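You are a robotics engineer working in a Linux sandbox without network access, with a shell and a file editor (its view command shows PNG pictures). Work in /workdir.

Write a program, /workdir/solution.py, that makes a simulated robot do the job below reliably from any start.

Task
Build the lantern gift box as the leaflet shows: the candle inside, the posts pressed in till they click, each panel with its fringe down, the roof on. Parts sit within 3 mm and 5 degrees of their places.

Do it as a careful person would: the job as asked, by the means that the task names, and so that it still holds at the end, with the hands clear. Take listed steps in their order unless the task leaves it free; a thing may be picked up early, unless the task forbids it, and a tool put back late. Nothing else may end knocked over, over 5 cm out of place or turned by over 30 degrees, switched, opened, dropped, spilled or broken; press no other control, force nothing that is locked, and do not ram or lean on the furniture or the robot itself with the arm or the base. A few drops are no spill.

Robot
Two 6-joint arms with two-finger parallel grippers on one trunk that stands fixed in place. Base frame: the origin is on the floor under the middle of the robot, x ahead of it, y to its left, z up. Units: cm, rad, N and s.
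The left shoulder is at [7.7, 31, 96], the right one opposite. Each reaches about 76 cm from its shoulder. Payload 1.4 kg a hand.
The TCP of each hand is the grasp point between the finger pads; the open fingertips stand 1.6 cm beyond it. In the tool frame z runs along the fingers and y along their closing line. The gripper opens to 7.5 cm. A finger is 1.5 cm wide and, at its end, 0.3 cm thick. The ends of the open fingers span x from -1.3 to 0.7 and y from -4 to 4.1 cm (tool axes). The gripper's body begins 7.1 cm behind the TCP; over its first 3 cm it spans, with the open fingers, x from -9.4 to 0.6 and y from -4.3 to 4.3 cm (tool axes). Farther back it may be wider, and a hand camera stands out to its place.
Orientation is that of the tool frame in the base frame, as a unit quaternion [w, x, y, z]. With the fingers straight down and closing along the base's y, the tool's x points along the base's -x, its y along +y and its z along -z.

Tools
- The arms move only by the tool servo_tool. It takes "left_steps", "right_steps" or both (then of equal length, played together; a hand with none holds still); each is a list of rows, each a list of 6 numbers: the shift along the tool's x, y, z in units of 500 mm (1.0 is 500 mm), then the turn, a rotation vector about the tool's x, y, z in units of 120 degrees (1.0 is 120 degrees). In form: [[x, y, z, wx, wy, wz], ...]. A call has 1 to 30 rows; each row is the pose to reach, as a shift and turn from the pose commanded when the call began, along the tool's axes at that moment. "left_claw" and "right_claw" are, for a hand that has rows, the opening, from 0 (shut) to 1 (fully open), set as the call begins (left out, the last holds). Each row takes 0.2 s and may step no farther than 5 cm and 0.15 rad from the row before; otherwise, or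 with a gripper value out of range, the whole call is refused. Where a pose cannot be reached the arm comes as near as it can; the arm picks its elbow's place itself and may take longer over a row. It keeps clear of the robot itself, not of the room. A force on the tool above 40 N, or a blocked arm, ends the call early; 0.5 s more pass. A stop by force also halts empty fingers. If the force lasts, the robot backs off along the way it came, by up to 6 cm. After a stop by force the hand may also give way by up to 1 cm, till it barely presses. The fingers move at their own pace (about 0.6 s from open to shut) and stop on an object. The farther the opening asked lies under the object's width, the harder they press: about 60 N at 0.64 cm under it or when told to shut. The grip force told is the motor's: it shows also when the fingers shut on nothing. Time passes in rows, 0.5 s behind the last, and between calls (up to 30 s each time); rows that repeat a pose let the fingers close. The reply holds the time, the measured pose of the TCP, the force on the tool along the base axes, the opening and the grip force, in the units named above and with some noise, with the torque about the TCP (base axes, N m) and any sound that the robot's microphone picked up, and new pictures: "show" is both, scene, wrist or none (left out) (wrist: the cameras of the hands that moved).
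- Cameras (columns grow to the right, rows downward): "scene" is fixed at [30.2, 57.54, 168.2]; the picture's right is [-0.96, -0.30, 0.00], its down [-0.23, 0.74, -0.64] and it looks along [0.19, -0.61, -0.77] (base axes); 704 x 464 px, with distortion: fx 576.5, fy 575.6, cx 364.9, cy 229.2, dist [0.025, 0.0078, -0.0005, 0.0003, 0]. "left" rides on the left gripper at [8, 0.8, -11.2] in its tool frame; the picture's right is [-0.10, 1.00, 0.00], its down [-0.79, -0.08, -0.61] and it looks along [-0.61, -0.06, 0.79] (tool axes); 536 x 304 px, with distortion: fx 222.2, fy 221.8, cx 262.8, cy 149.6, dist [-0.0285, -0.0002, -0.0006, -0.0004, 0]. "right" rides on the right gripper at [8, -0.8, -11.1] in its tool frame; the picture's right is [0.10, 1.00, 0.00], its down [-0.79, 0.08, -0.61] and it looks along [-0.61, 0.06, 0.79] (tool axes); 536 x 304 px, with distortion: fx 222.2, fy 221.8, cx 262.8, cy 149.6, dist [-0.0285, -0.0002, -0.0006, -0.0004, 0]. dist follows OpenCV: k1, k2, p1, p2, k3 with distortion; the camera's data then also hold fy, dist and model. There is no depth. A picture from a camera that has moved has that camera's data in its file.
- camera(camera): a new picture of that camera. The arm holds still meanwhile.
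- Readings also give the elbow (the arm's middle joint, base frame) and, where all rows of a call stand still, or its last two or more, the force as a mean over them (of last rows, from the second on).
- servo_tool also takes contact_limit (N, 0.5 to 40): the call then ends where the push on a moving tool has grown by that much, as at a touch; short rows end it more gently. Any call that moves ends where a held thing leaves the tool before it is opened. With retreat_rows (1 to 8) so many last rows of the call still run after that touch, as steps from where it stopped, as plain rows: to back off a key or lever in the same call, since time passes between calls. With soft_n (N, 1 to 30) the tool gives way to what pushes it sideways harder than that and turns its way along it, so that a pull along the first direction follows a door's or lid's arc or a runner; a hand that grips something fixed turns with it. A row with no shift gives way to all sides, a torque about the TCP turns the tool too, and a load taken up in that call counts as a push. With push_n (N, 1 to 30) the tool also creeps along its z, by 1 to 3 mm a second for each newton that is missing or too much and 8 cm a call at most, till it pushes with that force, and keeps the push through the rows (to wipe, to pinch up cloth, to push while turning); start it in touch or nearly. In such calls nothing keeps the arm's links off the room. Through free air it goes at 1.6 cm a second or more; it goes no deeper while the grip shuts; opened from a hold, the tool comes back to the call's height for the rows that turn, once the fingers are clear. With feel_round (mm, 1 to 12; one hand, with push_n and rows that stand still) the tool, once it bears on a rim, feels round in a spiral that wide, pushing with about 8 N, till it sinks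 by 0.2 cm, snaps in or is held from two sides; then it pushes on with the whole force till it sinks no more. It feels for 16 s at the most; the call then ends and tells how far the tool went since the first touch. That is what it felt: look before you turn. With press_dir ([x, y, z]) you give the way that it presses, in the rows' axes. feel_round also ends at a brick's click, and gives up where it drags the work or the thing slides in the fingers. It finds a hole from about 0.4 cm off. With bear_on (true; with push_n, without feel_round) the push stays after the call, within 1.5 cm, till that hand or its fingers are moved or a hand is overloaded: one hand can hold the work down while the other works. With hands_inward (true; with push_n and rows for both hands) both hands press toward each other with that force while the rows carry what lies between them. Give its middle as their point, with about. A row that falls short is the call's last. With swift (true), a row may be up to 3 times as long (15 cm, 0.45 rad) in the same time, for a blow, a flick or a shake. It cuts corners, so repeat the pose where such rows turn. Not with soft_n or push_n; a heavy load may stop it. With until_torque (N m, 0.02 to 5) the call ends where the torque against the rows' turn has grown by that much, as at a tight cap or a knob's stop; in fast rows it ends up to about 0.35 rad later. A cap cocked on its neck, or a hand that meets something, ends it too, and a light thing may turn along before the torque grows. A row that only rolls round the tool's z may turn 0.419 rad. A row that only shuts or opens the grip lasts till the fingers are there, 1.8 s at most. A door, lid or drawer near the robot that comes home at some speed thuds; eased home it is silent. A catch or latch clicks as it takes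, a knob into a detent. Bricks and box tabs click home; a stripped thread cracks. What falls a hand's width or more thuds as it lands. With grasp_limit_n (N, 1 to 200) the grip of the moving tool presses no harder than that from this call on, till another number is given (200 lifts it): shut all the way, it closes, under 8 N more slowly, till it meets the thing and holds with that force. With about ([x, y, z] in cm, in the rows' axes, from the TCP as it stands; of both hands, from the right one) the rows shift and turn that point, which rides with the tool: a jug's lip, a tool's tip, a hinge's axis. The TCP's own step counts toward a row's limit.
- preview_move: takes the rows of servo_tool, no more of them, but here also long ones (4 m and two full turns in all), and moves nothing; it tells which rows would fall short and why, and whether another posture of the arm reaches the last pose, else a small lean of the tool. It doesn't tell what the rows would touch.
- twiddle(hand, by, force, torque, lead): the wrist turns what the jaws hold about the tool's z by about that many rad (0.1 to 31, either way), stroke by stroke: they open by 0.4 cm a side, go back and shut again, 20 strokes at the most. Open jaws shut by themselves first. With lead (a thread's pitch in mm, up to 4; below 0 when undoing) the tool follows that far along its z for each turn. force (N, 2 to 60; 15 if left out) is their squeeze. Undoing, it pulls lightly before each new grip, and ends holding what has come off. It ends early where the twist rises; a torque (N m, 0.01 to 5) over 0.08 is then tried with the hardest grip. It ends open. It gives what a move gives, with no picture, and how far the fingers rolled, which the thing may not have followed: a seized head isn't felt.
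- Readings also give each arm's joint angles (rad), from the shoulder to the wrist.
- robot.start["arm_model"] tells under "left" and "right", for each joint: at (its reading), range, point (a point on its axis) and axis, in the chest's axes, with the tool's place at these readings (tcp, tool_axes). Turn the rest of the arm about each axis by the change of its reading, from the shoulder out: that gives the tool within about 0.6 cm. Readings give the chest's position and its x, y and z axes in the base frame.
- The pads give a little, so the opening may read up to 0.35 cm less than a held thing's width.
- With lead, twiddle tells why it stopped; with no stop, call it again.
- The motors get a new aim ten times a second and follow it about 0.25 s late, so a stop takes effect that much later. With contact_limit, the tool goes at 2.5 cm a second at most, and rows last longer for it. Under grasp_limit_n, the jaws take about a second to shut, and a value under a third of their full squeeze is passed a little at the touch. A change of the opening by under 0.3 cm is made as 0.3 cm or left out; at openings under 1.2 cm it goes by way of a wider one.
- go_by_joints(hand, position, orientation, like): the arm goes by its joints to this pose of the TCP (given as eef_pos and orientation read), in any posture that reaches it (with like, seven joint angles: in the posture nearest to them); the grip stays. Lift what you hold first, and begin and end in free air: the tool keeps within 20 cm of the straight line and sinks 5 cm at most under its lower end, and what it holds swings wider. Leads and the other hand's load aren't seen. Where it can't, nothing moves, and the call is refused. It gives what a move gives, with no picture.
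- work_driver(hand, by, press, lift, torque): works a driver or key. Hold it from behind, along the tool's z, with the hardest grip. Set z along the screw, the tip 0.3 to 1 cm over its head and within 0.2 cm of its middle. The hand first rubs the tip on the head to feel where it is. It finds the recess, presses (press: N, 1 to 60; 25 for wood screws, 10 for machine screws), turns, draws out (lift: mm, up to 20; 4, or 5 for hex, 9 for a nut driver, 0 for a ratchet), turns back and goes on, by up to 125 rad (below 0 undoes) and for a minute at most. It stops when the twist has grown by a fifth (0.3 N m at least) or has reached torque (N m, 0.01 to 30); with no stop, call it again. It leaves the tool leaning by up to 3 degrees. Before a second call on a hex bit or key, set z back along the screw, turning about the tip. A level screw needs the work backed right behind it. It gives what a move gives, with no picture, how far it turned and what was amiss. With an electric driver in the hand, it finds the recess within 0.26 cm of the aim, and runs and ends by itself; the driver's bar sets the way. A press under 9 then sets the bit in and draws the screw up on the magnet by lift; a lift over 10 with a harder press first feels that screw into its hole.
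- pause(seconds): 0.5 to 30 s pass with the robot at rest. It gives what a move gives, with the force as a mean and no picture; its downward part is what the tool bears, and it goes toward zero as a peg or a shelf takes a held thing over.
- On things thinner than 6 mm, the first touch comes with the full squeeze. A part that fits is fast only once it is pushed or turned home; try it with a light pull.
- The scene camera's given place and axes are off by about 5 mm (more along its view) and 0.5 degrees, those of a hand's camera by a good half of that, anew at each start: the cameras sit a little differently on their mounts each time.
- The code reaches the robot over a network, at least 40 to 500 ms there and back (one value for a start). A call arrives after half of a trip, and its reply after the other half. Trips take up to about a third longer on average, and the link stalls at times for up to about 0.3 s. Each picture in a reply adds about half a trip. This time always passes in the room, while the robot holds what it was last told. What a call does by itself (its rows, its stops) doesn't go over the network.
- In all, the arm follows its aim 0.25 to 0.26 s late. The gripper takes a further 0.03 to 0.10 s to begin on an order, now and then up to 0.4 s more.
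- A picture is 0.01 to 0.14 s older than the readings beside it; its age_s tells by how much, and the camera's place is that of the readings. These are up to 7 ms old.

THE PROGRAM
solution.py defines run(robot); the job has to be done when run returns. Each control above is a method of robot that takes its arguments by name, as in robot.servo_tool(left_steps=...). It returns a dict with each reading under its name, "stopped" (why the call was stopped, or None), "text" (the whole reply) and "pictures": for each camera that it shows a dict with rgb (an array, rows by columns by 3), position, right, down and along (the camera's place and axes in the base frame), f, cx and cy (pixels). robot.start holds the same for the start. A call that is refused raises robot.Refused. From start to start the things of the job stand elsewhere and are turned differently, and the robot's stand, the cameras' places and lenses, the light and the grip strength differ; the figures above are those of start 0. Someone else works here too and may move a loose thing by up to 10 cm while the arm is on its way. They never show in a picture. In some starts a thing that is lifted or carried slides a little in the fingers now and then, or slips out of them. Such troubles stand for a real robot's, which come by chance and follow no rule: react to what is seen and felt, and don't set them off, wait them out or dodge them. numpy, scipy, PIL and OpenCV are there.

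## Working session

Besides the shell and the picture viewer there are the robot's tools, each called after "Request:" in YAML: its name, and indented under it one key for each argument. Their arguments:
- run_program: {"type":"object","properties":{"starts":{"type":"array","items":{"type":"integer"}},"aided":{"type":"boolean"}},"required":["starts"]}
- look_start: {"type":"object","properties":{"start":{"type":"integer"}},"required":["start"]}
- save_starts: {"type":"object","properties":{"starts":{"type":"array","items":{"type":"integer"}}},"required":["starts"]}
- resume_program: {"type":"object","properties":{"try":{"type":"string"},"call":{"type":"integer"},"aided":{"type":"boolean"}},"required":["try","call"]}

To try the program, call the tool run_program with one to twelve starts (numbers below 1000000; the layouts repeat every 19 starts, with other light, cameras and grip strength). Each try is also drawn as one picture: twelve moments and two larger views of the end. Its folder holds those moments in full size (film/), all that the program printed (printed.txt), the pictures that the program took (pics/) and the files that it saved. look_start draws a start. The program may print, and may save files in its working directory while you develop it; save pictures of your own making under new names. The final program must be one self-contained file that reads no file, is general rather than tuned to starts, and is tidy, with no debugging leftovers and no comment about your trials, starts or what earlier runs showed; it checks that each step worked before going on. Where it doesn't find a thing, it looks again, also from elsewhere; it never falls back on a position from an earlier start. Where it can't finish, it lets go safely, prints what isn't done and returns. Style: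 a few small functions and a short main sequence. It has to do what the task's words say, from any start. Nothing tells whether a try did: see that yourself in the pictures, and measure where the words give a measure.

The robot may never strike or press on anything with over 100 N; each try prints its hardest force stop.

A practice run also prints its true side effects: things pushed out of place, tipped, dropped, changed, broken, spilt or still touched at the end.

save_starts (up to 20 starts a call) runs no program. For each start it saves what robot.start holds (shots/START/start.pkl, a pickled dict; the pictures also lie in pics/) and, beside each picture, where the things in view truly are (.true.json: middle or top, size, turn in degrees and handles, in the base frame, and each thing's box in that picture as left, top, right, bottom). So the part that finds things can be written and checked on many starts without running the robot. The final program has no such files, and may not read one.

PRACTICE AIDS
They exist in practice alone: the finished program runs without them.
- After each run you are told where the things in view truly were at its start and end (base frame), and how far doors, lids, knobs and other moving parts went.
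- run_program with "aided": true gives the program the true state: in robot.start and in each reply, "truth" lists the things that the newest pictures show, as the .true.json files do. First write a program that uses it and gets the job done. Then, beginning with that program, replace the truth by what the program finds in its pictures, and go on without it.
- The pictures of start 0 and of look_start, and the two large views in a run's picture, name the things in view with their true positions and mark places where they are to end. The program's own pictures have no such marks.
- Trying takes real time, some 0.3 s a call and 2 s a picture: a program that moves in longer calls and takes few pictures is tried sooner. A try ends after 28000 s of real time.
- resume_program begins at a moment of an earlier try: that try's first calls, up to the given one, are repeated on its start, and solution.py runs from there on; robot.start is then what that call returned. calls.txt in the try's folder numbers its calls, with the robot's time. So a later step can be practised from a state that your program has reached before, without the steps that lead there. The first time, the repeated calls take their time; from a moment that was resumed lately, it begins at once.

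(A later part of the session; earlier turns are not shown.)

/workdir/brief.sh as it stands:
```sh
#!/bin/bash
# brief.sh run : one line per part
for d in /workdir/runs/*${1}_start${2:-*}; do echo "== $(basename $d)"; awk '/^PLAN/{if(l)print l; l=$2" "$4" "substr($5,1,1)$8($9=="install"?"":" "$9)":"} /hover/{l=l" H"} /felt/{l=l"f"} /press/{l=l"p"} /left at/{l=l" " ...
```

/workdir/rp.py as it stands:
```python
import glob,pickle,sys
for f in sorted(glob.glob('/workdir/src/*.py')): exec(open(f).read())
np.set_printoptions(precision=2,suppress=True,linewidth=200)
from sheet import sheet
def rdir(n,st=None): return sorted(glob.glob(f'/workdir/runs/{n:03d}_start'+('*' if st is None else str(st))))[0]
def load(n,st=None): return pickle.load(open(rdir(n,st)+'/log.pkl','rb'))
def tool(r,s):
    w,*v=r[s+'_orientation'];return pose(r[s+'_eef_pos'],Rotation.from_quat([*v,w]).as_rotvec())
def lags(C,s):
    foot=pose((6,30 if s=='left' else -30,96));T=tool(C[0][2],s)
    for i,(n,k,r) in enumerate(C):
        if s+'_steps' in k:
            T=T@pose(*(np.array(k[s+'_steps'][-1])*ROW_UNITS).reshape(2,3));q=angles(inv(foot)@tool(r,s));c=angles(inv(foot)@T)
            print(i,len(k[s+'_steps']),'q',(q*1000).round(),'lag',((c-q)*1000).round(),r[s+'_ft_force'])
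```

Request:
run_program:
  starts: [271,272,273,274,275,276,277,278,280,298]
  aided: true

```text
start 271: the program ran to its end; ended at 820 s after 327 calls; force stops 0; side effects: none; picture: runs/041_start271/film.png
truly, at the start (base frame, cm): lantern base middle [62.2, 24.2, 75.2], turned -20.0 degrees; battery candle middle [61.4, 47.9, 76.8], turned -128.0 degrees; lantern panel middle [38.4, 43.7, 79.6], turned -108.0 degrees; lantern panel middle [41.9, 42.5, 79.6], turned -108.0 degrees; lantern panel middle [45.4, 41.4, 79.6], turned -108.0 degrees; lantern panel middle [49.0, 40.2, 79.6], turned -108.0 degrees; lantern roof middle [48.1, -13.7, 77.5], turned -105.0 degrees; lantern post middle [34.9, 18.5, 80.5], turned -93.0 degrees; lantern post middle [40.5, 18.2, 80.5], turned -93.0 degrees; lantern post middle [34.7, 12.9, 80.5], turned -93.0 degrees; lantern post middle [40.3, 12.7, 80.5], turned -93.0 degrees; panel rack middle [43.7, 41.9, 75.2], turned -108.0 degrees; post stand middle [37.6, 15.6, 75.1], turned -93.0 degrees
truly, at the end (base frame, cm): lantern base middle [33.7, 0.0, 75.2], turned -89.0 degrees; battery candle middle [33.7, 0.1, 78.5], turned -118.0 degrees; lantern panel middle [38.3, 0.2, 81.2], turned 91.0 degrees; lantern panel middle [33.6, 4.7, 81.2], turned -179.0 degrees; lantern panel middle [29.1, 0.0, 81.2], turned 91.0 degrees; lantern panel middle [33.7, -4.5, 81.2], turned -179.0 degrees; lantern roof middle [33.7, 0.0, 89.1], turned -89.0 degrees; lantern post middle [29.0, 4.6, 80.7], turned -179.0 degrees; lantern post middle [38.4, -4.5, 80.7], turned -179.0 degrees; lantern post middle [38.2, 4.7, 80.7], turned 1.0 degrees; lantern post middle [29.2, -4.6, 80.7], turned -179.0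 degrees; panel rack middle [43.5, 42.0, 75.2], turned -108.0 degrees
The post missed its seat.
The lantern is built.

start 272: the program ran to its end; ended at 625 s after 288 calls; force stops 0; side effects: none; picture: runs/041_start272/film.png
truly, at the start (base frame, cm): lantern base middle [45.1, 3.5, 75.2], turned 140.0 degrees; battery candle middle [48.6, 32.2, 76.8], turned 41.0 degrees; lantern panel middle [41.9, 19.9, 79.6], turned -87.0 degrees; lantern panel middle [45.6, 20.1, 79.6], turned -87.0 degrees; lantern panel middle [49.3, 20.3, 79.6], turned -87.0 degrees; lantern panel middle [53.0, 20.5, 79.6], turned -87.0 degrees; lantern roof middle [43.9, -30.1, 77.5], turned 76.0 degrees; lantern post middle [46.5, -11.9, 80.5], turned -83.0 degrees; lantern post middle [52.0, -11.3, 80.5], turned -83.0 degrees; lantern post middle [47.1, -17.5, 80.5], turned -83.0 degrees; lantern post middle [52.7, -16.8, 80.5], turned -83.0 degrees; yellow gift soap middle [39.0, 71.5, 75.6], turned 0.0 degrees; panel rack middle [47.5, 20.2, 75.2], turned -87.0 degrees; red gift tray right inner wall middle [37.0, 81.7, 74.1], turned to 0.0 degrees (shut 90.0, open 0.0)
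truly, at the end (base frame, cm): lantern base middle [36.7, 1.4, 75.2], turned 90.0 degrees; battery candle middle [36.8, 1.5, 78.5], turned 22.0 degrees; lantern panel middle [41.3, 1.4, 81.2], turned -90.0 degrees; lantern panel middle [36.7, 6.0, 81.2], turned 0.0 degrees; lantern panel middle [32.1, 1.5, 81.2], turned -90.0 degrees; lantern panel middle [36.7, -3.2, 81.2], turned 0.0 degrees; lantern roof middle [36.7, 1.5, 89.1], turned 90.0 degrees; lantern post middle [41.3, -3.2, 80.7], turned -180.0 degrees; lantern post middle [32.1, 6.0, 80.7], turned 0.0 degrees; lantern post middle [32.1, -3.2, 80.7], turned 1.0 degrees; lantern post middle [41.3, 6.0, 80.7], turned 0.0 degrees; yellow gift soap middle [39.0, 71.5, 75.6], turned 0.0 degrees; red gift tray right inner wall middle [37.0, 81.7, 74.1], turned to 0.0 degrees (shut 90.0, open 0.0); red gift tray right front ear middle [27.4, 87.0, 74.1], turned to 0.0 degrees (shut 90.0, open 0.0); red gift tray right wall top middle [37.0, 84.5, 74.1], turned to 0.0 degrees (shut 90.0, open 0.0)
truly, parts that move: red gift tray right inner wall turns from 90 (shut) to 0 (open) degrees: 0 at the start, 0 to 0 on the way, 0 at the end; red gift tray right front ear turns from 90 (shut) to 0 (open) degrees: 0 at the start, 0 to 0 on the way, 0 at the end; red gift tray right wall top turns from 90 (shut) to 0 (open) degrees: 0 at the start, 0 to 0 on the way, 0 at the end
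The lantern is built.

start 273: the program ran to its end; ended at 899 s after 403 calls; force stops 0; side effects: none; picture: runs/041_start273/film.png
truly, at the start (base frame, cm): lantern base middle [36.3, 10.5, 75.2], turned 78.0 degrees; battery candle middle [56.8, 19.4, 76.8], turned 104.0 degrees; lantern panel middle [38.2, 25.4, 79.6], turned -82.0 degrees; lantern panel middle [41.9, 25.9, 79.6], turned -82.0 degrees; lantern panel middle [45.6, 26.4, 79.6], turned -82.0 degrees; lantern panel middle [49.2, 27.0, 79.6], turned -82.0 degrees; lantern roof middle [46.0, -20.6, 77.5], turned 124.0 degrees; lantern post middle [48.9, 1.5, 80.5], turned -70.0 degrees; lantern post middle [54.1, 3.4, 80.5], turned -70.0 degrees; lantern post middle [50.8, -3.7, 80.5], turned -70.0 degrees; lantern post middle [56.0, -1.9, 80.5], turned -70.0 degrees; post stand middle [52.5, -0.2, 75.1], turned -70.0 degrees; panel rack middle [43.7, 26.2, 75.2], turned -82.0 degrees; yellow gift soap middle [39.0, 81.5, 75.6], turned 0.0 degrees
truly, at the end (base frame, cm): lantern roof middle [32.6, 38.6, 89.1], turned -90.0 degrees; panel rack middle [43.5, 26.1, 75.2], turned -82.0 degrees; yellow gift soap middle [39.0, 81.5, 75.6], turned 0.0 degrees
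The panel missed its seat.
The panel missed its seat.
The panel missed its seat.
The lantern is built.

start 274: the program ran to its end; ended at 682 s after 297 calls; force stops 0; side effects: none; picture: runs/041_start274/film.png
truly, at the start (base frame, cm): lantern base middle [44.2, 1.3, 75.2], turned -114.0 degrees; battery candle middle [51.0, 45.1, 76.8], turned 46.0 degrees; lantern panel middle [41.8, 23.4, 79.6], turned -125.0 degrees; lantern panel middle [44.8, 21.3, 79.6], turned -125.0 degrees; lantern panel middle [47.9, 19.1, 79.6], turned -125.0 degrees; lantern panel middle [50.9, 17.0, 79.6], turned -125.0 degrees; lantern roof middle [45.3, -32.1, 77.5], turned 0.0 degrees; lantern post middle [50.4, -12.5, 80.5], turned -87.0 degrees; lantern post middle [56.0, -12.2, 80.5], turned -87.0 degrees; lantern post middle [50.7, -18.1, 80.5], turned -87.0 degrees; lantern post middle [56.3, -17.8, 80.5], turned -87.0 degrees; yellow gift soap middle [39.0, 71.5, 75.6], turned 0.0 degrees; panel rack middle [46.3, 20.2, 75.2], turned -125.0 degrees
truly, at the end (base frame, cm): lantern base middle [34.9, -0.3, 75.2], turned -91.0 degrees; battery candle middle [35.0, -0.3, 78.5], turned 20.0 degrees; lantern panel middle [34.9, 4.3, 81.2], turned 179.0 degrees; lantern panel middle [30.3, -0.2, 81.2], turned 89.0 degrees; lantern panel middle [34.8, -4.9, 81.2], turned 179.0 degrees; lantern panel middle [39.5, -0.4, 81.2], turned 89.0 degrees; lantern roof middle [34.9, -0.4, 89.1], turned 89.0 degrees; lantern post middle [39.6, 4.2, 80.7], turned -91.0 degrees; lantern post middle [30.2, -4.8, 80.7], turned -2.0 degrees; lantern post middle [30.4, 4.4, 80.7], turned -1.0 degrees; lantern post middle [39.4, -5.0, 80.7], turned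 -91.0 degrees
truly, parts that move: red gift tray right inner wall turns from 90 (shut) to 0 (open) degrees: 0 at the start, 0 to 0 on the way, 0 at the end; red gift tray right front ear turns from 90 (shut) to 0 (open) degrees: 0 at the start, 0 to 0 on the way, 0 at the end; red gift tray right wall top turns from 90 (shut) to 0 (open) degrees: 0 at the start, 0 to 0 on the way, 0 at the end
The panel missed its seat.
The lantern is built.

start 275: the program ran to its end; ended at 822 s after 352 calls; force stops 0; side effects: none; picture: runs/041_start275/film.png
truly, at the start (base frame, cm): lantern base middle [63.8, 5.4, 75.2], turned -92.0 degrees; battery candle middle [52.0, -4.0, 76.8], turned 85.0 degrees; lantern panel middle [38.8, 17.8, 79.6], turned -102.0 degrees; lantern panel middle [42.5, 17.0, 79.6], turned -102.0 degrees; lantern panel middle [46.1, 16.2, 79.6], turned -102.0 degrees; lantern panel middle [49.7, 15.5, 79.6], turned -102.0 degrees; lantern roof middle [57.1, -39.7, 77.5], turned 73.0 degrees; lantern post middle [49.8, -16.4, 80.5], turned -104.0 degrees; lantern post middle [55.3, -17.8, 80.5], turned -104.0 degrees; lantern post middle [48.4, -21.8, 80.5], turned -104.0 degrees; lantern post middle [53.9, -23.2, 80.5], turned -104.0 degrees; yellow gift soap middle [44.0, 66.5, 75.6], turned 0.0 degrees; panel rack middle [44.3, 16.6, 75.2], turned -102.0 degrees; red gift tray right inner wall middle [42.0, 76.7, 74.1], turned to 0.0 degrees (shut 90.0, open 0.0); red gift tray right front ear middle [32.4, 82.0, 74.1], turned to 0.0 degrees (shut 90.0, open 0.0); red gift tray right wall top middle [42.0, 79.5, 74.1], turned to 0.0 degrees (shut 90.0, open 0.0)
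truly, at the end (base frame, cm): lantern base middle [36.8, 0.1, 75.2], turned -180.0 degrees; battery candle middle [36.9, 0.2, 78.5], turned 67.0 degrees; lantern panel middle [41.4, 0.1, 81.2], turned -90.0 degrees; lantern panel middle [36.8, 4.7, 81.2], turned 1.0 degrees; lantern panel middle [32.2, 0.1, 81.2], turned -89.0 degrees; lantern panel middle [36.8, -4.4, 81.2], turned 0.0 degrees; lantern roof middle [36.8, 0.2, 89.1], turned 91.0 degrees; lantern post middle [41.4, 4.8, 80.7], turned -180.0 degrees; lantern post middle [32.2, -4.5, 80.7], turned 2.0 degrees; lantern post middle [32.2, 4.7, 80.7], turned 1.0 degrees; lantern post middle [41.4, -4.4, 80.7], turned -89.0 degrees; yellow gift soap middle [44.0, 66.5, 75.6], turned 0.0 degrees; red gift tray right front ear middle [32.4, 82.0, 74.1], turned to 0.0 degrees (shut 90.0, open 0.0); red gift tray right inner wall middle [42.0, 76.7, 74.1], turned to 0.0 degrees (shut 90.0, open 0.0); red gift tray right wall top middle [42.0, 79.5, 74.1], turned to 0.0 degrees (shut 90.0, open 0.0); red gift tray right outer wall middle [42.0, 82.3, 74.1], turned to 0.0 degrees (shut 90.0, open 0.0)
truly, parts that move: red gift tray right inner wall turns from 90 (shut) to 0 (open) degrees: 0 at the start, 0 to 0 on the way, 0 at the end; red gift tray right front ear turns from 90 (shut) to 0 (open) degrees: 0 at the start, 0 to 0 on the way, 0 at the end; red gift tray right wall top turns from 90 (shut) to 0 (open) degrees: 0 at the start, 0 to 0 on the way, 0 at the end; red gift tray right outer wall turns from 90 (shut) to 0 (open) degrees: 0 at the start, 0 to 0 on the way, 0 at the end
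The candle missed its seat.
The post missed its seat.
The panel missed its seat.
Trouble: the roof has moved.
The lantern is built.

start 276: the program ran to its end; ended at 778 s after 310 calls; force stops 0; side effects: none; picture: runs/041_start276/film.png
truly, at the start (base frame, cm): lantern base middle [52.0, 9.5, 75.2], turned 33.0 degrees; battery candle middle [51.0, 46.1, 76.8], turned -34.0 degrees; lantern panel middle [44.0, 29.2, 79.6], turned -105.0 degrees; lantern panel middle [47.6, 28.3, 79.6], turned -105.0 degrees; lantern panel middle [51.1, 27.3, 79.6], turned -105.0 degrees; lantern panel middle [54.7, 26.4, 79.6], turned -105.0 degrees; lantern roof middle [60.2, -33.5, 77.5], turned 65.0 degrees; lantern post middle [47.1, -6.9, 80.5], turned -76.0 degrees; lantern post middle [52.5, -5.6, 80.5], turned -76.0 degrees; lantern post middle [48.4, -12.3, 80.5], turned -76.0 degrees; lantern post middle [53.8, -11.0, 80.5], turned -76.0 degrees; panel rack middle [49.3, 27.8, 75.2], turned -105.0 degrees; yellow gift soap middle [44.0, 76.5, 75.6], turned 0.0 degrees
truly, at the end (base frame, cm): lantern base middle [32.2, -0.9, 75.2], turned -1.0 degrees; battery candle middle [32.3, -1.0, 78.5], turned -147.0 degrees; lantern panel middle [32.3, 3.6, 81.2], turned 179.0 degrees; lantern panel middle [27.7, -0.9, 81.2], turned 89.0 degrees; lantern panel middle [32.2, -5.6, 81.2], turned 179.0 degrees; lantern panel middle [36.9, -1.0, 81.2], turned 89.0 degrees; lantern roof middle [32.3, -0.9, 89.1], turned 89.0 degrees; lantern post middle [36.9, 3.6, 80.7], turned -91.0 degrees; lantern post middle [27.6, -5.5, 80.7], turned 1.0 degrees; lantern post middle [27.7, 3.7, 80.7], turned -1.0 degrees; lantern post middle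 [36.8, -5.6, 80.7], turned -91.0 degrees; panel rack middle [49.2, 27.8, 75.2], turned -104.0 degrees
The post missed its seat.
The lantern is built.

start 277: the program ran to its end; ended at 655 s after 304 calls; force stops 0; side effects: none; picture: runs/041_start277/film.png
truly, at the start (base frame, cm): lantern base middle [54.2, 4.1, 75.2], turned -51.0 degrees; battery candle middle [47.8, 47.0, 76.8], turned 62.0 degrees; lantern panel middle [40.3, 21.3, 79.6], turned -68.0 degrees; lantern panel middle [43.7, 22.7, 79.6], turned -68.0 degrees; lantern panel middle [47.1, 24.1, 79.6], turned -68.0 degrees; lantern panel middle [50.6, 25.4, 79.6], turned -68.0 degrees; lantern roof middle [57.5, -36.6, 77.5], turned 99.0 degrees; lantern post middle [49.6, -10.6, 80.5], turned -98.0 degrees; lantern post middle [55.1, -11.3, 80.5], turned -98.0 degrees; lantern post middle [48.8, -16.1, 80.5], turned -98.0 degrees; lantern post middle [54.4, -16.9, 80.5], turned -98.0 degrees; yellow gift soap middle [39.0, 71.5, 75.6], turned 0.0 degrees; panel rack middle [45.4, 23.4, 75.2], turned -68.0 degrees; red gift tray right inner wall middle [37.0, 81.7, 74.1], turned to 0.0 degrees (shut 90.0, open 0.0)
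truly, at the end (base frame, cm): lantern base middle [36.2, -0.4, 75.2], turned -90.0 degrees; battery candle middle [36.2, -0.5, 78.5], turned -51.0 degrees; lantern panel middle [36.3, 4.2, 81.2], turned 0.0 degrees; lantern panel middle [31.7, -0.4, 81.2], turned -90.0 degrees; lantern panel middle [36.2, -5.0, 81.2], turned 0.0 degrees; lantern panel middle [40.8, -0.4, 81.2], turned -90.0 degrees; lantern roof middle [36.3, -0.4, 89.1], turned 180.0 degrees; lantern post middle [40.8, 4.2, 80.7], turned 180.0 degrees; lantern post middle [31.6, -5.0, 80.7], turned 0.0 degrees; lantern post middle [31.6, 4.2, 80.7], turned -1.0 degrees; lantern post middle [40.8, -5.0, 80.7], turned -90.0 degrees; yellow gift soap middle [39.0, 71.5, 75.6], turned 0.0 degrees; red gift tray right inner wall middle [37.0, 81.7, 74.1], turned to 0.0 degrees (shut 90.0, open 0.0); red gift tray right front ear middle [27.4, 87.0, 74.1], turned to 0.0 degrees (shut 90.0, open 0.0); red gift tray right wall top middle [37.0, 84.5, 74.1], turned to 0.0 degrees (shut 90.0, open 0.0); panel rack middle [45.1, 23.3, 75.2], turned -69.0 degrees
truly, parts that move: red gift tray right inner wall turns from 90 (shut) to 0 (open) degrees: 0 at the start, 0 to 0 on the way, 0 at the end; red gift tray right front ear turns from 90 (shut) to 0 (open) degrees: 0 at the start, 0 to 0 on the way, 0 at the end; red gift tray right wall top turns from 90 (shut) to 0 (open) degrees: 0 at the start, 0 to 0 on the way, 0 at the end; red gift tray right back ear turns from 90 (shut) to 0 (open) degrees: 0 at the start, 0 to 0 on the way, 0 at the end
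The lantern is built.

start 278: the program ran to its end; ended at 752 s after 358 calls; force stops 0; side effects: none; picture: runs/041_start278/film.png
truly, at the start (base frame, cm): lantern base middle [46.7, -5.0, 75.2], turned -5.0 degrees; battery candle middle [61.0, 18.4, 76.8], turned 91.0 degrees; lantern panel middle [40.5, 14.5, 79.6], turned -77.0 degrees; lantern panel middle [44.1, 15.3, 79.6], turned -77.0 degrees; lantern panel middle [47.7, 16.1, 79.6], turned -77.0 degrees; lantern panel middle [51.3, 17.0, 79.6], turned -77.0 degrees; lantern roof middle [65.5, -4.8, 77.5], turned 5.0 degrees; lantern post middle [54.2, -18.2, 80.5], turned -117.0 degrees; lantern post middle [59.1, -20.7, 80.5], turned -117.0 degrees; lantern post middle [51.6, -23.1, 80.5], turned -117.0 degrees; lantern post middle [56.6, -25.7, 80.5], turned -117.0 degrees; yellow gift soap middle [44.0, 66.5, 75.6], turned 0.0 degrees; panel rack middle [45.9, 15.7, 75.2], turned -77.0 degrees; red gift tray right inner wall middle [42.0, 76.7, 74.1], turned to 0.0 degrees (shut 90.0, open 0.0); red gift tray right front ear middle [32.4, 82.0, 74.1], turned to 0.0 degrees (shut 90.0, open 0.0); red gift tray right wall top middle [42.0, 79.5, 74.1], turned to 0.0 degrees (shut 90.0, open 0.0)
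truly, at the end (base frame, cm): lantern base middle [36.1, -2.5, 75.2], turned 1.0 degrees; battery candle middle [36.1, -2.5, 78.5], turned 38.0 degrees; lantern panel middle [36.1, 2.1, 81.2], turned 1.0 degrees; lantern panel middle [31.5, -2.6, 81.2], turned -89.0 degrees; lantern panel middle [36.2, -7.2, 81.2], turned 1.0 degrees; lantern panel middle [40.8, -2.5, 81.2], turned -89.0 degrees; lantern roof middle [36.1, -2.6, 89.1], turned 1.0 degrees; lantern post middle [40.8, -7.1, 80.7], turned -90.0 degrees; lantern post middle [31.6, -7.2, 80.7], turned 0.0 degrees; lantern post middle [40.7, 2.1, 80.7], turned -89.0 degrees; lantern post middle [31.5, 2.0, 80.7], turned 1.0 degrees; yellow gift soap middle [44.0, 66.5, 75.6], turned 0.0 degrees; red gift tray right front ear middle [32.4, 82.0, 74.1], turned to 0.0 degrees (shut 90.0, open 0.0); red gift tray right inner wall middle [42.0, 76.7, 74.1], turned to 0.0 degrees (shut 90.0, open 0.0); red gift tray right wall top middle [42.0, 79.5, 74.1], turned to 0.0 degrees (shut 90.0, open 0.0); red gift tray right outer wall middle [42.0, 82.3, 74.1], turned to 0.0 degrees (shut 90.0, open 0.0)
truly, parts that move: red gift tray right inner wall turns from 90 (shut) to 0 (open) degrees: 0 at the start, 0 to 0 on the way, 0 at the end; red gift tray right front ear turns from 90 (shut) to 0 (open) degrees: 0 at the start, 0 to 0 on the way, 0 at the end; red gift tray right wall top turns from 90 (shut) to 0 (open) degrees: 0 at the start, 0 to 0 on the way, 0 at the end; red gift tray right outer wall turns from 90 (shut) to 0 (open) degrees: 0 at the start, 0 to 0 on the way, 0 at the end
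The candle missed its seat.
The candle missed its seat.
The panel missed its seat.
The lantern is built.

start 280: the program ran to its end; ended at 718 s after 330 calls; force stops 0; side effects: none; picture: runs/041_start280/film.png
truly, at the start (base frame, cm): lantern base middle [52.0, 9.1, 75.2], turned -173.0 degrees; battery candle middle [68.2, 34.4, 76.8], turned -138.0 degrees; lantern panel middle [47.4, 31.7, 79.6], turned -118.0 degrees; lantern panel middle [50.6, 29.9, 79.6], turned -118.0 degrees; lantern panel middle [53.9, 28.2, 79.6], turned -118.0 degrees; lantern panel middle [57.2, 26.4, 79.6], turned -118.0 degrees; lantern roof middle [52.6, -26.3, 77.5], turned -46.0 degrees; lantern post middle [50.3, -6.6, 80.5], turned -80.0 degrees; lantern post middle [55.8, -5.7, 80.5], turned -80.0 degrees; lantern post middle [51.2, -12.2, 80.5], turned -80.0 degrees; lantern post middle [56.7, -11.2, 80.5], turned -80.0 degrees; post stand middle [53.5, -8.9, 75.1], turned -80.0 degrees; panel rack middle [52.3, 29.1, 75.2], turned -118.0 degrees; yellow gift soap middle [44.0, 76.5, 75.6], turned 0.0 degrees
truly, at the end (base frame, cm): lantern base middle [34.0, -4.8, 75.2], turned 90.0 degrees; lantern panel middle [38.5, -4.7, 81.2], turned 90.0 degrees; lantern panel middle [33.9, -0.2, 81.2], turned -180.0 degrees; lantern panel middle [29.4, -4.8, 81.2], turned 90.0 degrees; lantern panel middle [34.0, -9.4, 81.2], turned -180.0 degrees; lantern roof middle [34.0, -4.7, 89.1], turned 0.0 degrees; lantern post middle [38.6, -9.3, 80.7], turned -90.0 degrees; lantern post middle [29.4, -9.4, 80.7], turned 1.0 degrees; lantern post middle [38.5, -0.1, 80.7], turned -89.0 degrees; lantern post middle [29.3, -0.2, 80.7], turned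 0.0 degrees; panel rack middle [52.1, 29.1, 75.2], turned -118.0 degrees
The panel missed its seat.
The lantern is built.

start 298: the program ran to its end; ended at 807 s after 349 calls; force stops 0; side effects: none; picture: runs/041_start298/film.png
truly, at the start (base frame, cm): lantern base middle [41.6, 4.3, 75.2], turned 178.0 degrees; battery candle middle [58.7, 30.3, 76.8], turned 28.0 degrees; lantern panel middle [40.5, 27.2, 79.6], turned -118.0 degrees; lantern panel middle [43.7, 25.5, 79.6], turned -118.0 degrees; lantern panel middle [47.0, 23.8, 79.6], turned -118.0 degrees; lantern panel middle [50.3, 22.0, 79.6], turned -118.0 degrees; lantern roof middle [41.9, -30.4, 77.5], turned 146.0 degrees; lantern post middle [63.5, 0.3, 80.5], turned -94.0 degrees; lantern post middle [69.1, -0.1, 80.5], turned -94.0 degrees; lantern post middle [63.1, -5.3, 80.5], turned -94.0 degrees; lantern post middle [68.7, -5.7, 80.5], turned -94.0 degrees; panel rack middle [45.4, 24.6, 75.2], turned -118.0 degrees; yellow gift soap middle [44.0, 76.5, 75.6], turned 0.0 degrees; post stand middle [66.1, -2.7, 75.1], turned -94.0 degrees
truly, at the end (base frame, cm): lantern base middle [32.2, -4.4, 75.2], turned 93.0 degrees; battery candle middle [32.2, -4.5, 78.5], turned -24.0 degrees; lantern panel middle [36.8, -4.2, 81.2], turned 93.0 degrees; lantern panel middle [32.0, 0.1, 81.2], turned -177.0 degrees; lantern panel middle [27.6, -4.6, 81.2], turned 93.0 degrees; lantern panel middle [32.4, -9.1, 81.2], turned -177.0 degrees; lantern roof middle [32.2, -4.5, 89.1], turned -177.0 degrees; lantern post middle [36.6, 0.4, 80.7], turned -87.0 degrees; lantern post middle [27.4, 0.0, 80.7], turned 2.0 degrees; lantern post middle [27.8, -9.2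, 80.7], turned 2.0 degrees; lantern post middle [37.0, -8.8, 80.7], turned 2.0 degrees; panel rack middle [45.2, 24.7, 75.2], turned -118.0 degrees
The candle missed its seat.
The panel missed its seat.
The panel missed its seat.
The lantern is built.
```

```bash
cd /workdir && python3 ok.py 41 && ./brief.sh 041 | cut -c1-700
```

```text
041_start271 10 worst 0.13 cm tilt 0 rack 0.2cm 0° stand 0.5cm 0°
041_start272 10 worst 0.14 cm tilt 0 rack 0.3cm 0° stand 0.5cm -1°
041_start273 10 worst 0.14 cm tilt 0 stand 2.3cm -1° rack 0.2cm 0°
041_start274 10 worst 0.10 cm tilt 0 rack 0.1cm 0° stand 0.5cm -1°
041_start275 10 worst 0.14 cm tilt 0 rack 0.2cm 1° stand 0.4cm -1°
041_start276 10 worst 0.14 cm tilt 0 rack 0.1cm 1° stand 0.4cm 0°
041_start277 10 worst 0.10 cm tilt 0 rack 0.3cm -1° stand 0.6cm 1°
041_start278 10 worst 0.13 cm tilt 0 rack 0.4cm 0° stand 0.6cm 0°
041_start280 10 worst 0.14 cm tilt 0 stand 0.6cm 0° rack 0.2cm 0°
041_start298 10 worst 0.11 cm tilt 0 rack 0.2cm 0° stand 2.1cm 0°
== 041_start271
16 base l25 carry:|37 candle l35 carry:|57 candle l10: H 0.88|81 post l15: Hpp 0.99|104 post l15: Hf 0.99|127 post l15: Hf 0.99|147 post l15: Hf Hpp 0.98|191 panel l10: H 0.72|218 panel l10: H 0.91|246 panel l10: H 0.91|275 panel l15: H 0.94|301 roof r10: H 0.92|calls 328 clock None cpu 78.75|
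== 041_start272
16 base l10 carry:|36 candle l10: H 0.94|59 post r15: Hf 0.96|85 post r15: Hfpp 0.98|110 post r15: Hp 0.98|133 post r15: Hfppp 1.00|156 panel l15: H 0.85|182 panel l10: H 0.88|202 panel l10: H 0.90|240 panel l15: H 0.91|262 roof r10: H 0.92|calls 289 clock None cpu 74.98|
== 041_start273
16 base l10 carry:|35 candle l20: H 0.82|56 post r25 drag:|71 post l15: Hfp 0.94|103 post l15: Hfpp 0.99|137 post l25: Hfpp 0.99|173 post l20 drag:|188 post l20: Hf 1.00|212 panel l10: H 1.00|233 panel l10: H 1.00|255 panel l10: H 0.97|280 panel l10: H H H H 1.00|356 roof r10 carry:|374 roof l30: H 0.77|calls 404 clock None cpu 150.18|
== 041_start274
16 base l10 carry:|36 candle l10: H 0.85|57 post r15: Hfpp 0.94|84 post r20: Hf 0.97|106 post r20: Hf 0.98|128 post r20: Hf 0.98|151 panel l10: H 0.91|175 panel l10: H 1.00|206 panel l15: H H 0.94|247 panel l15: H 0.88|268 roof r10: H 0.93|calls 298 clock None cpu 68.87|
== 041_start275
16 base l50 carry:|38 candle r20: H H 0.79|80 post r15: Hpp 0.95|111 post r15: Hf Hp 0.98|154 post r20: Hpp 0.97|178 post r20: Hfpp 0.97|209 panel l20: H 0.81|238 panel l10: H 0.91|259 panel l10: H 0.91|281 panel l20: H H 0.91|317 roof r20:|TROUBLE the roof has moved|325 roof r10: H 0.85|calls 353 clock None cpu 84.80|
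== 041_start276
16 base l10 carry:|36 candle l10: H 0.97|73 post r15: Hf 0.97|96 post r20: Hf Hf 0.97|138 post r20: Hf 0.97|161 post r20: Hfpp 0.98|185 panel l10: H 0.80|210 panel l10: H 0.88|231 panel l15: H 1.00|259 panel l15: H 0.84|281 roof r25: H 0.86|calls 311 clock None cpu 72.22|
== 041_start277
16 base l10 carry:|36 candle l10: H 0.93|62 post r15: Hpp 0.98|102 post r20: Hf 0.99|123 post r15: Hf 0.97|143 post r20: Hp 1.00|168 panel l10: H 1.00|192 panel l10: H 1.00|228 panel l20: H 1.00|253 panel l15: H 0.85|275 roof r15: H 0.91|calls 305 clock None cpu 74.50|
== 041_start278
16 base r10 carry:|34 candle l30: H H H 0.86|87 post r15: Hf 0.97|112 post r20: Hf 0.97|135 post r20: Hf 0.99|159 post r30: Hp 0.98|180 panel l10: H H 0.94|220 panel l10: H 0.86|251 panel l25: H 0.91|275 panel l25: H 0.58|308 roof r50 carry:|331 roof r10: H 0.86|calls 359 clock None cpu 91.02|
== 041_start280
16 base l10 carry:|37 candle l55 carry:|55 candle l10: H 0.95|78 post r15: Hf 0.96|106 post r20: Hf 0.97|128 post r25: Hf 0.99|151 post r25: Hfpp 0.97|179 panel l20: H H 0.84|217 panel l10: H 0.88|242 panel l10: H 0.91|274 panel l30: H 0.79|302 roof r10: H 0.91|calls 331 clock None cpu 90.81|
== 041_start298
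16 base l10 carry:|36 candle l25: H H 0.85|78 post r50 drag:|94 post r20: Hf 0.99|118 post r25: Hf 1.00|139 post r30: Hfp 0.98|161 post r45 drag:|174 post r40: Hfpp 1.00|198 panel l20: H H H 0.72|251 panel l10: H 0.94|274 panel l10: H 0.97|297 panel l25: H 0.97|323 roof r10: H 0.91|calls 350 clock None cpu 166.63|
```

View /workdir/runs/041_start273/film.png

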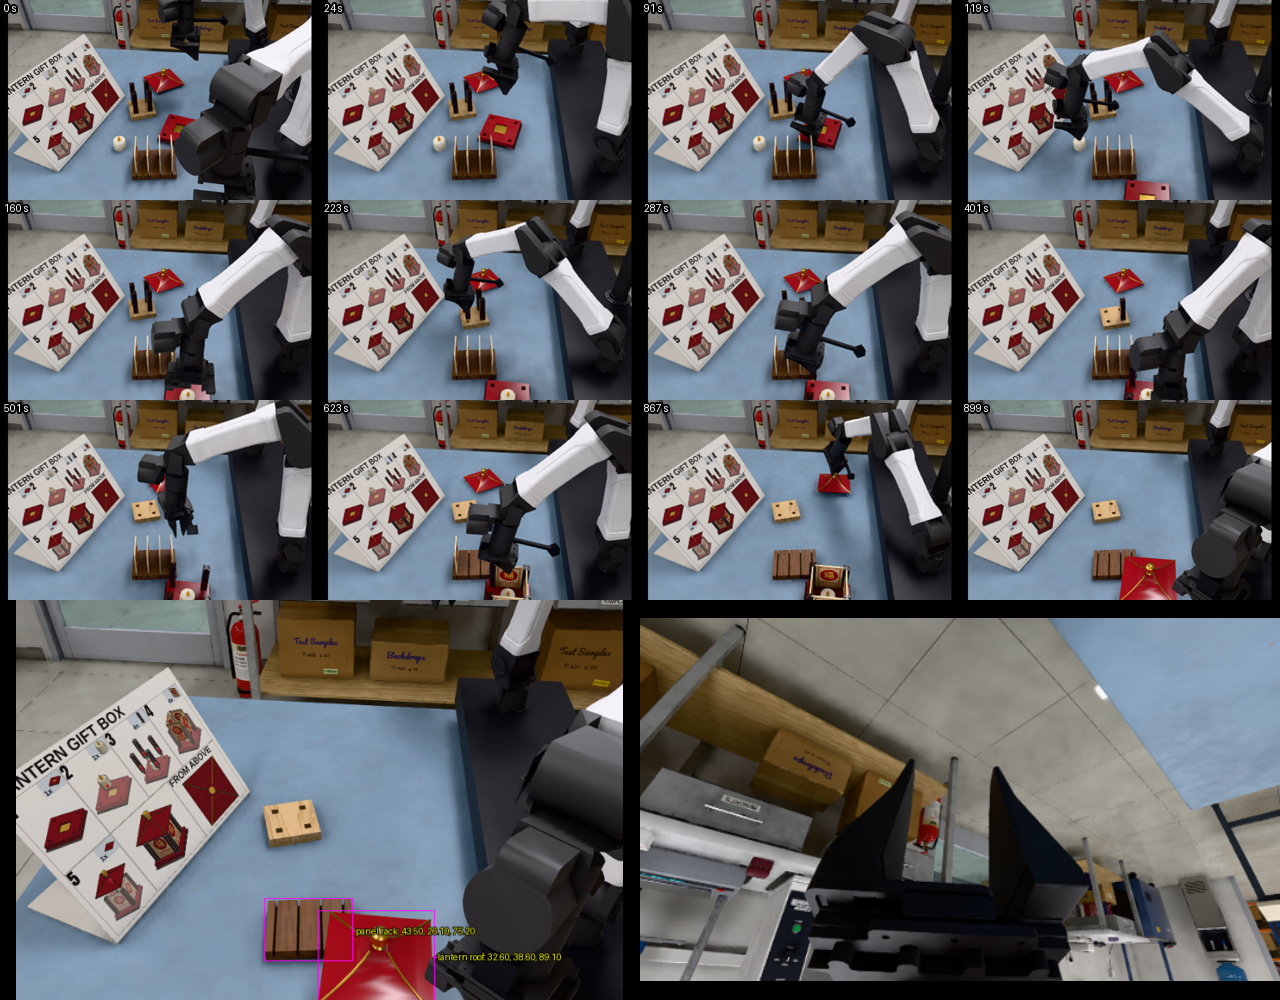

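```bash
cd /workdir; echo ------; cat dry.py; echo ------; cat mock.py
```

```text
------
import pickle,numpy as np,sys
exec(open('solution.py').read().replace("'out.txt'","'/tmp/out.txt'").replace("'log.pkl'","'/tmp/log.pkl'"))
class Fake:
    start=pickle.load(open('shots/0/start.pkl','rb'))
    def servo_tool(s,**k):
        for a in k:
            if a.endswith('steps'):
                r=np.vstack([np.zeros(6),k[a]]);d=np.diff(r,axis=0)
                assert np.linalg.norm(d[:,:3],axis=1).max()*50<5 and np.linalg.norm(d[:,3:],axis=1).max()*2.09<.15
        return s.start
    def camera(s,**k): return s.start
run(Fake())
------
# mock.py layout [event ...] : flow test of solution.py on an ideal kinematic world. events: drop:KIND:NTH:CALLS_AFTER  move:KIND:CALL:dx:dy
import sys,os,json,glob,pickle,runpy,copy
exec(open('/workdir/rp.py').read().replace('from sheet import sheet',''))
say=lambda *a:None
st=int(sys.argv[1]);EV=[a.split(':') for a in sys.argv[2:]]
NAMES = dict(base='lantern base', stand='lantern post', rack='lantern panel', roof='lantern roof', candle='battery candle')
class Robot:
    class Refused(Exception):pass
    def __init__(s):
        s.start=pickle.load(open(f'/workdir/shots/{st%19}/start.pkl','rb'));s.w=w=Bench(s);s.n=0;s.count={};s.since=0
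        T=sum([json.load(open(f))['things'] for f in glob.glob(f'/workdir/shots/{st%19}/pics/*.true.json')],[])
        for root in w.loose:
            L={tuple(t['centre']):t for t in T if t['name']==NAMES[root.kind]};H=[t for t in T if t['name']=={'stand':'post stand','rack':'panel rack'}.get(root.kind)]
            if not L: root.put(None,pose((61.4,47.9,74)),free(0,0));continue
            c=H[0]['centre'] if H else np.mean(list(L),0);root.put(None,pose((c[0],c[1],74),Z*np.radians(list(L.values())[0]['yaw'])),free(0,0))
        s.cmd={a.side:a.pose() for a in w.arms};s.r={k:v for k,v in s.start.items() if k!='pictures'}
    def picture(s,name):
        p=dict(s.start['pictures'][name]);cam=s.w.camera if name=='scene' else [a for a in s.w.arms if a.side==name][0].camera
        v=View(p,cam,[]);h,wd=p['rgb'].shape[:2];px=np.stack(np.meshgrid(np.arange(wd),np.arange(h)),-1).reshape(-1,2).astype(float)
        key='_rays'+name;T=cam.pose()
        if not hasattr(s,key): setattr(s,key,v.rays(px)@T[:3,:3])
        _,c=cast(T[:3,3],getattr(s,key)@T[:3,:3].T,[(t.solids,t.pose()) for t in s.w.all]+[(hand_solids(a.opening,0),a.pose()) for a in s.w.arms])
        p.update(rgb=(cv2.GaussianBlur(TINT[c].reshape(h,wd,3),(0,0),.7)*255).astype(np.uint8),position=T[:3,3],right=T[:3,0],down=T[:3,1],along=T[:3,2]);return p
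    def camera(s,camera): s.n+=1;return dict(stopped=None,text='',pictures={camera:s.picture(camera)})
    def seat(s,part,T):
        k={'post':'stand','panel':'rack'}.get(part.kind,part.kind)
        for S in SEATS.get(k,[]):
            if norm((s.w.base.pose()@S-T)[:2,3])<.6: return s.w.base,S
        for holder,S in s.homes:
            if holder.parts[0].kind==part.kind and norm((holder.pose()@S-T)[:2,3])<.6: return holder,S
        return None,pose((*T[:2,3],74+1.25*(part.kind=='post')),yaw(T)*Z)
    def release(s,a):
        part=a.load;h,S=s.seat(part,part.pose());part.put(h,S,free(0,0));a.load=None
    def servo_tool(s,show=None,**k):
        s.n+=1;w=s.w;a=[a for a in w.arms if a.side+'_steps' in k][0];rows=np.array(k[a.side+'_steps'],float)*ROW_UNITS;r=dict(s.r,stopped=None,text='',clock=s.n)
        if not hasattr(s,'homes'): s.homes=[(p.parent,p.local) for p in w.posts+w.panels]
        d=np.diff(np.vstack([np.zeros(6),rows]),axis=0);assert len(rows)<=30 and norm(d[:,:3],axis=1).max()<5 and norm(d[:,3:],axis=1).max()<.16,'row too long'
        claw=k.get(a.side+'_claw')
        if claw is not None:
            assert 0<=claw<=1
            if a.load and claw: s.release(a)
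            a.opening=claw*7.5
            if not claw:
                for t in w.all:
                    if t.kind in WAYS and (norm(moved(t.pose(),WAYS[t.kind].grip*Z)-a.pose()[:3,3])<(1.5 if t.kind!='base' else 5.5)) and not a.load and (t.kind!='base' or a.pose()[2,3]<78.5):
                        s.holder=t.parent if t.parent is not w.base else None;t.put(a,inv(a.pose())@t.pose(),free(0,0));a.load=t;a.opening=WAYS[t.kind].width;s.z0=t.pose()[2,3]
                        s.count[t.kind]=s.count.get(t.kind,0)+1;s.since=s.n
        c0=s.cmd[a.side]
        for row in rows:
            s.cmd[a.side]=T=c0@pose(row[:3],row[3:]);before=a.load and a.load.pose();a.q=a.solve(T)
            if a.load:
                P=a.load.pose()
                if s.holder and P[2,3]<s.z0+.5 and norm((P-before)[:2,3])>.15: s.holder.local=pose((P-before)[:3,3]*(1,1,0))@s.holder.local
                if P[2,3]>s.z0+2: s.holder=None
                h,S=s.seat(a.load,P);S=h.pose()@S if h else S
                if 'feel_round' in k: a.q=a.solve(raised(T,S[2,3]-P[2,3]));s.cmd[a.side]=a.pose();r['heard']='snap';r['stopped']='it sank; the commanded pose is now the measured one'
                elif P[2,3]<S[2,3]:
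                    a.q=a.solve(raised(T,S[2,3]-P[2,3]))
                    if a.load.kind=='post' and P[2,3]<S[2,3]-.5: r['heard']='snap'
        for e in EV:
            if e[0]=='drop' and a.load and a.load.kind==e[1] and s.count[e[1]]==int(e[2]) and s.n==s.since+int(e[3]):
                s.release(a);a.opening=0;r['stopped']='the held thing left the tool; the commanded pose is now the measured one';s.cmd[a.side]=a.pose()
            if e[0]=='move' and s.n==int(e[2]): t=getattr(w,e[1]);t.local=pose((float(e[3]),float(e[4]),0))@t.local
        T=a.pose();q=Rotation.from_matrix(T[:3,:3]).as_quat();new={a.side+'_eef_pos':T[:3,3],a.side+'_orientation':[q[3],*q[:3]],a.side+'_width':a.opening};s.r.update(new);r.update(new)
        if show: r['pictures']={a.side:s.picture(a.side)}
        return r
d=f'/tmp/mock{st}';os.makedirs(d,exist_ok=True);os.system(f'rm -f {d}/*');os.chdir(d)
R=Robot();runpy.run_path('/workdir/solution.py')['run'](R)
print(st,EV,'installed',len(R.w.contents(R.w.base)),'calls',R.n)
if os.path.exists('out.txt'): os.system("grep -E 'PLAN|TROUBLE' out.txt | awk '/^PLAN/{printf \"%s %s %s%s %s|\",$2,$4,substr($5,1,1),$8,$9} /^TRO/{printf \"%s|\",$0}'; echo")
```

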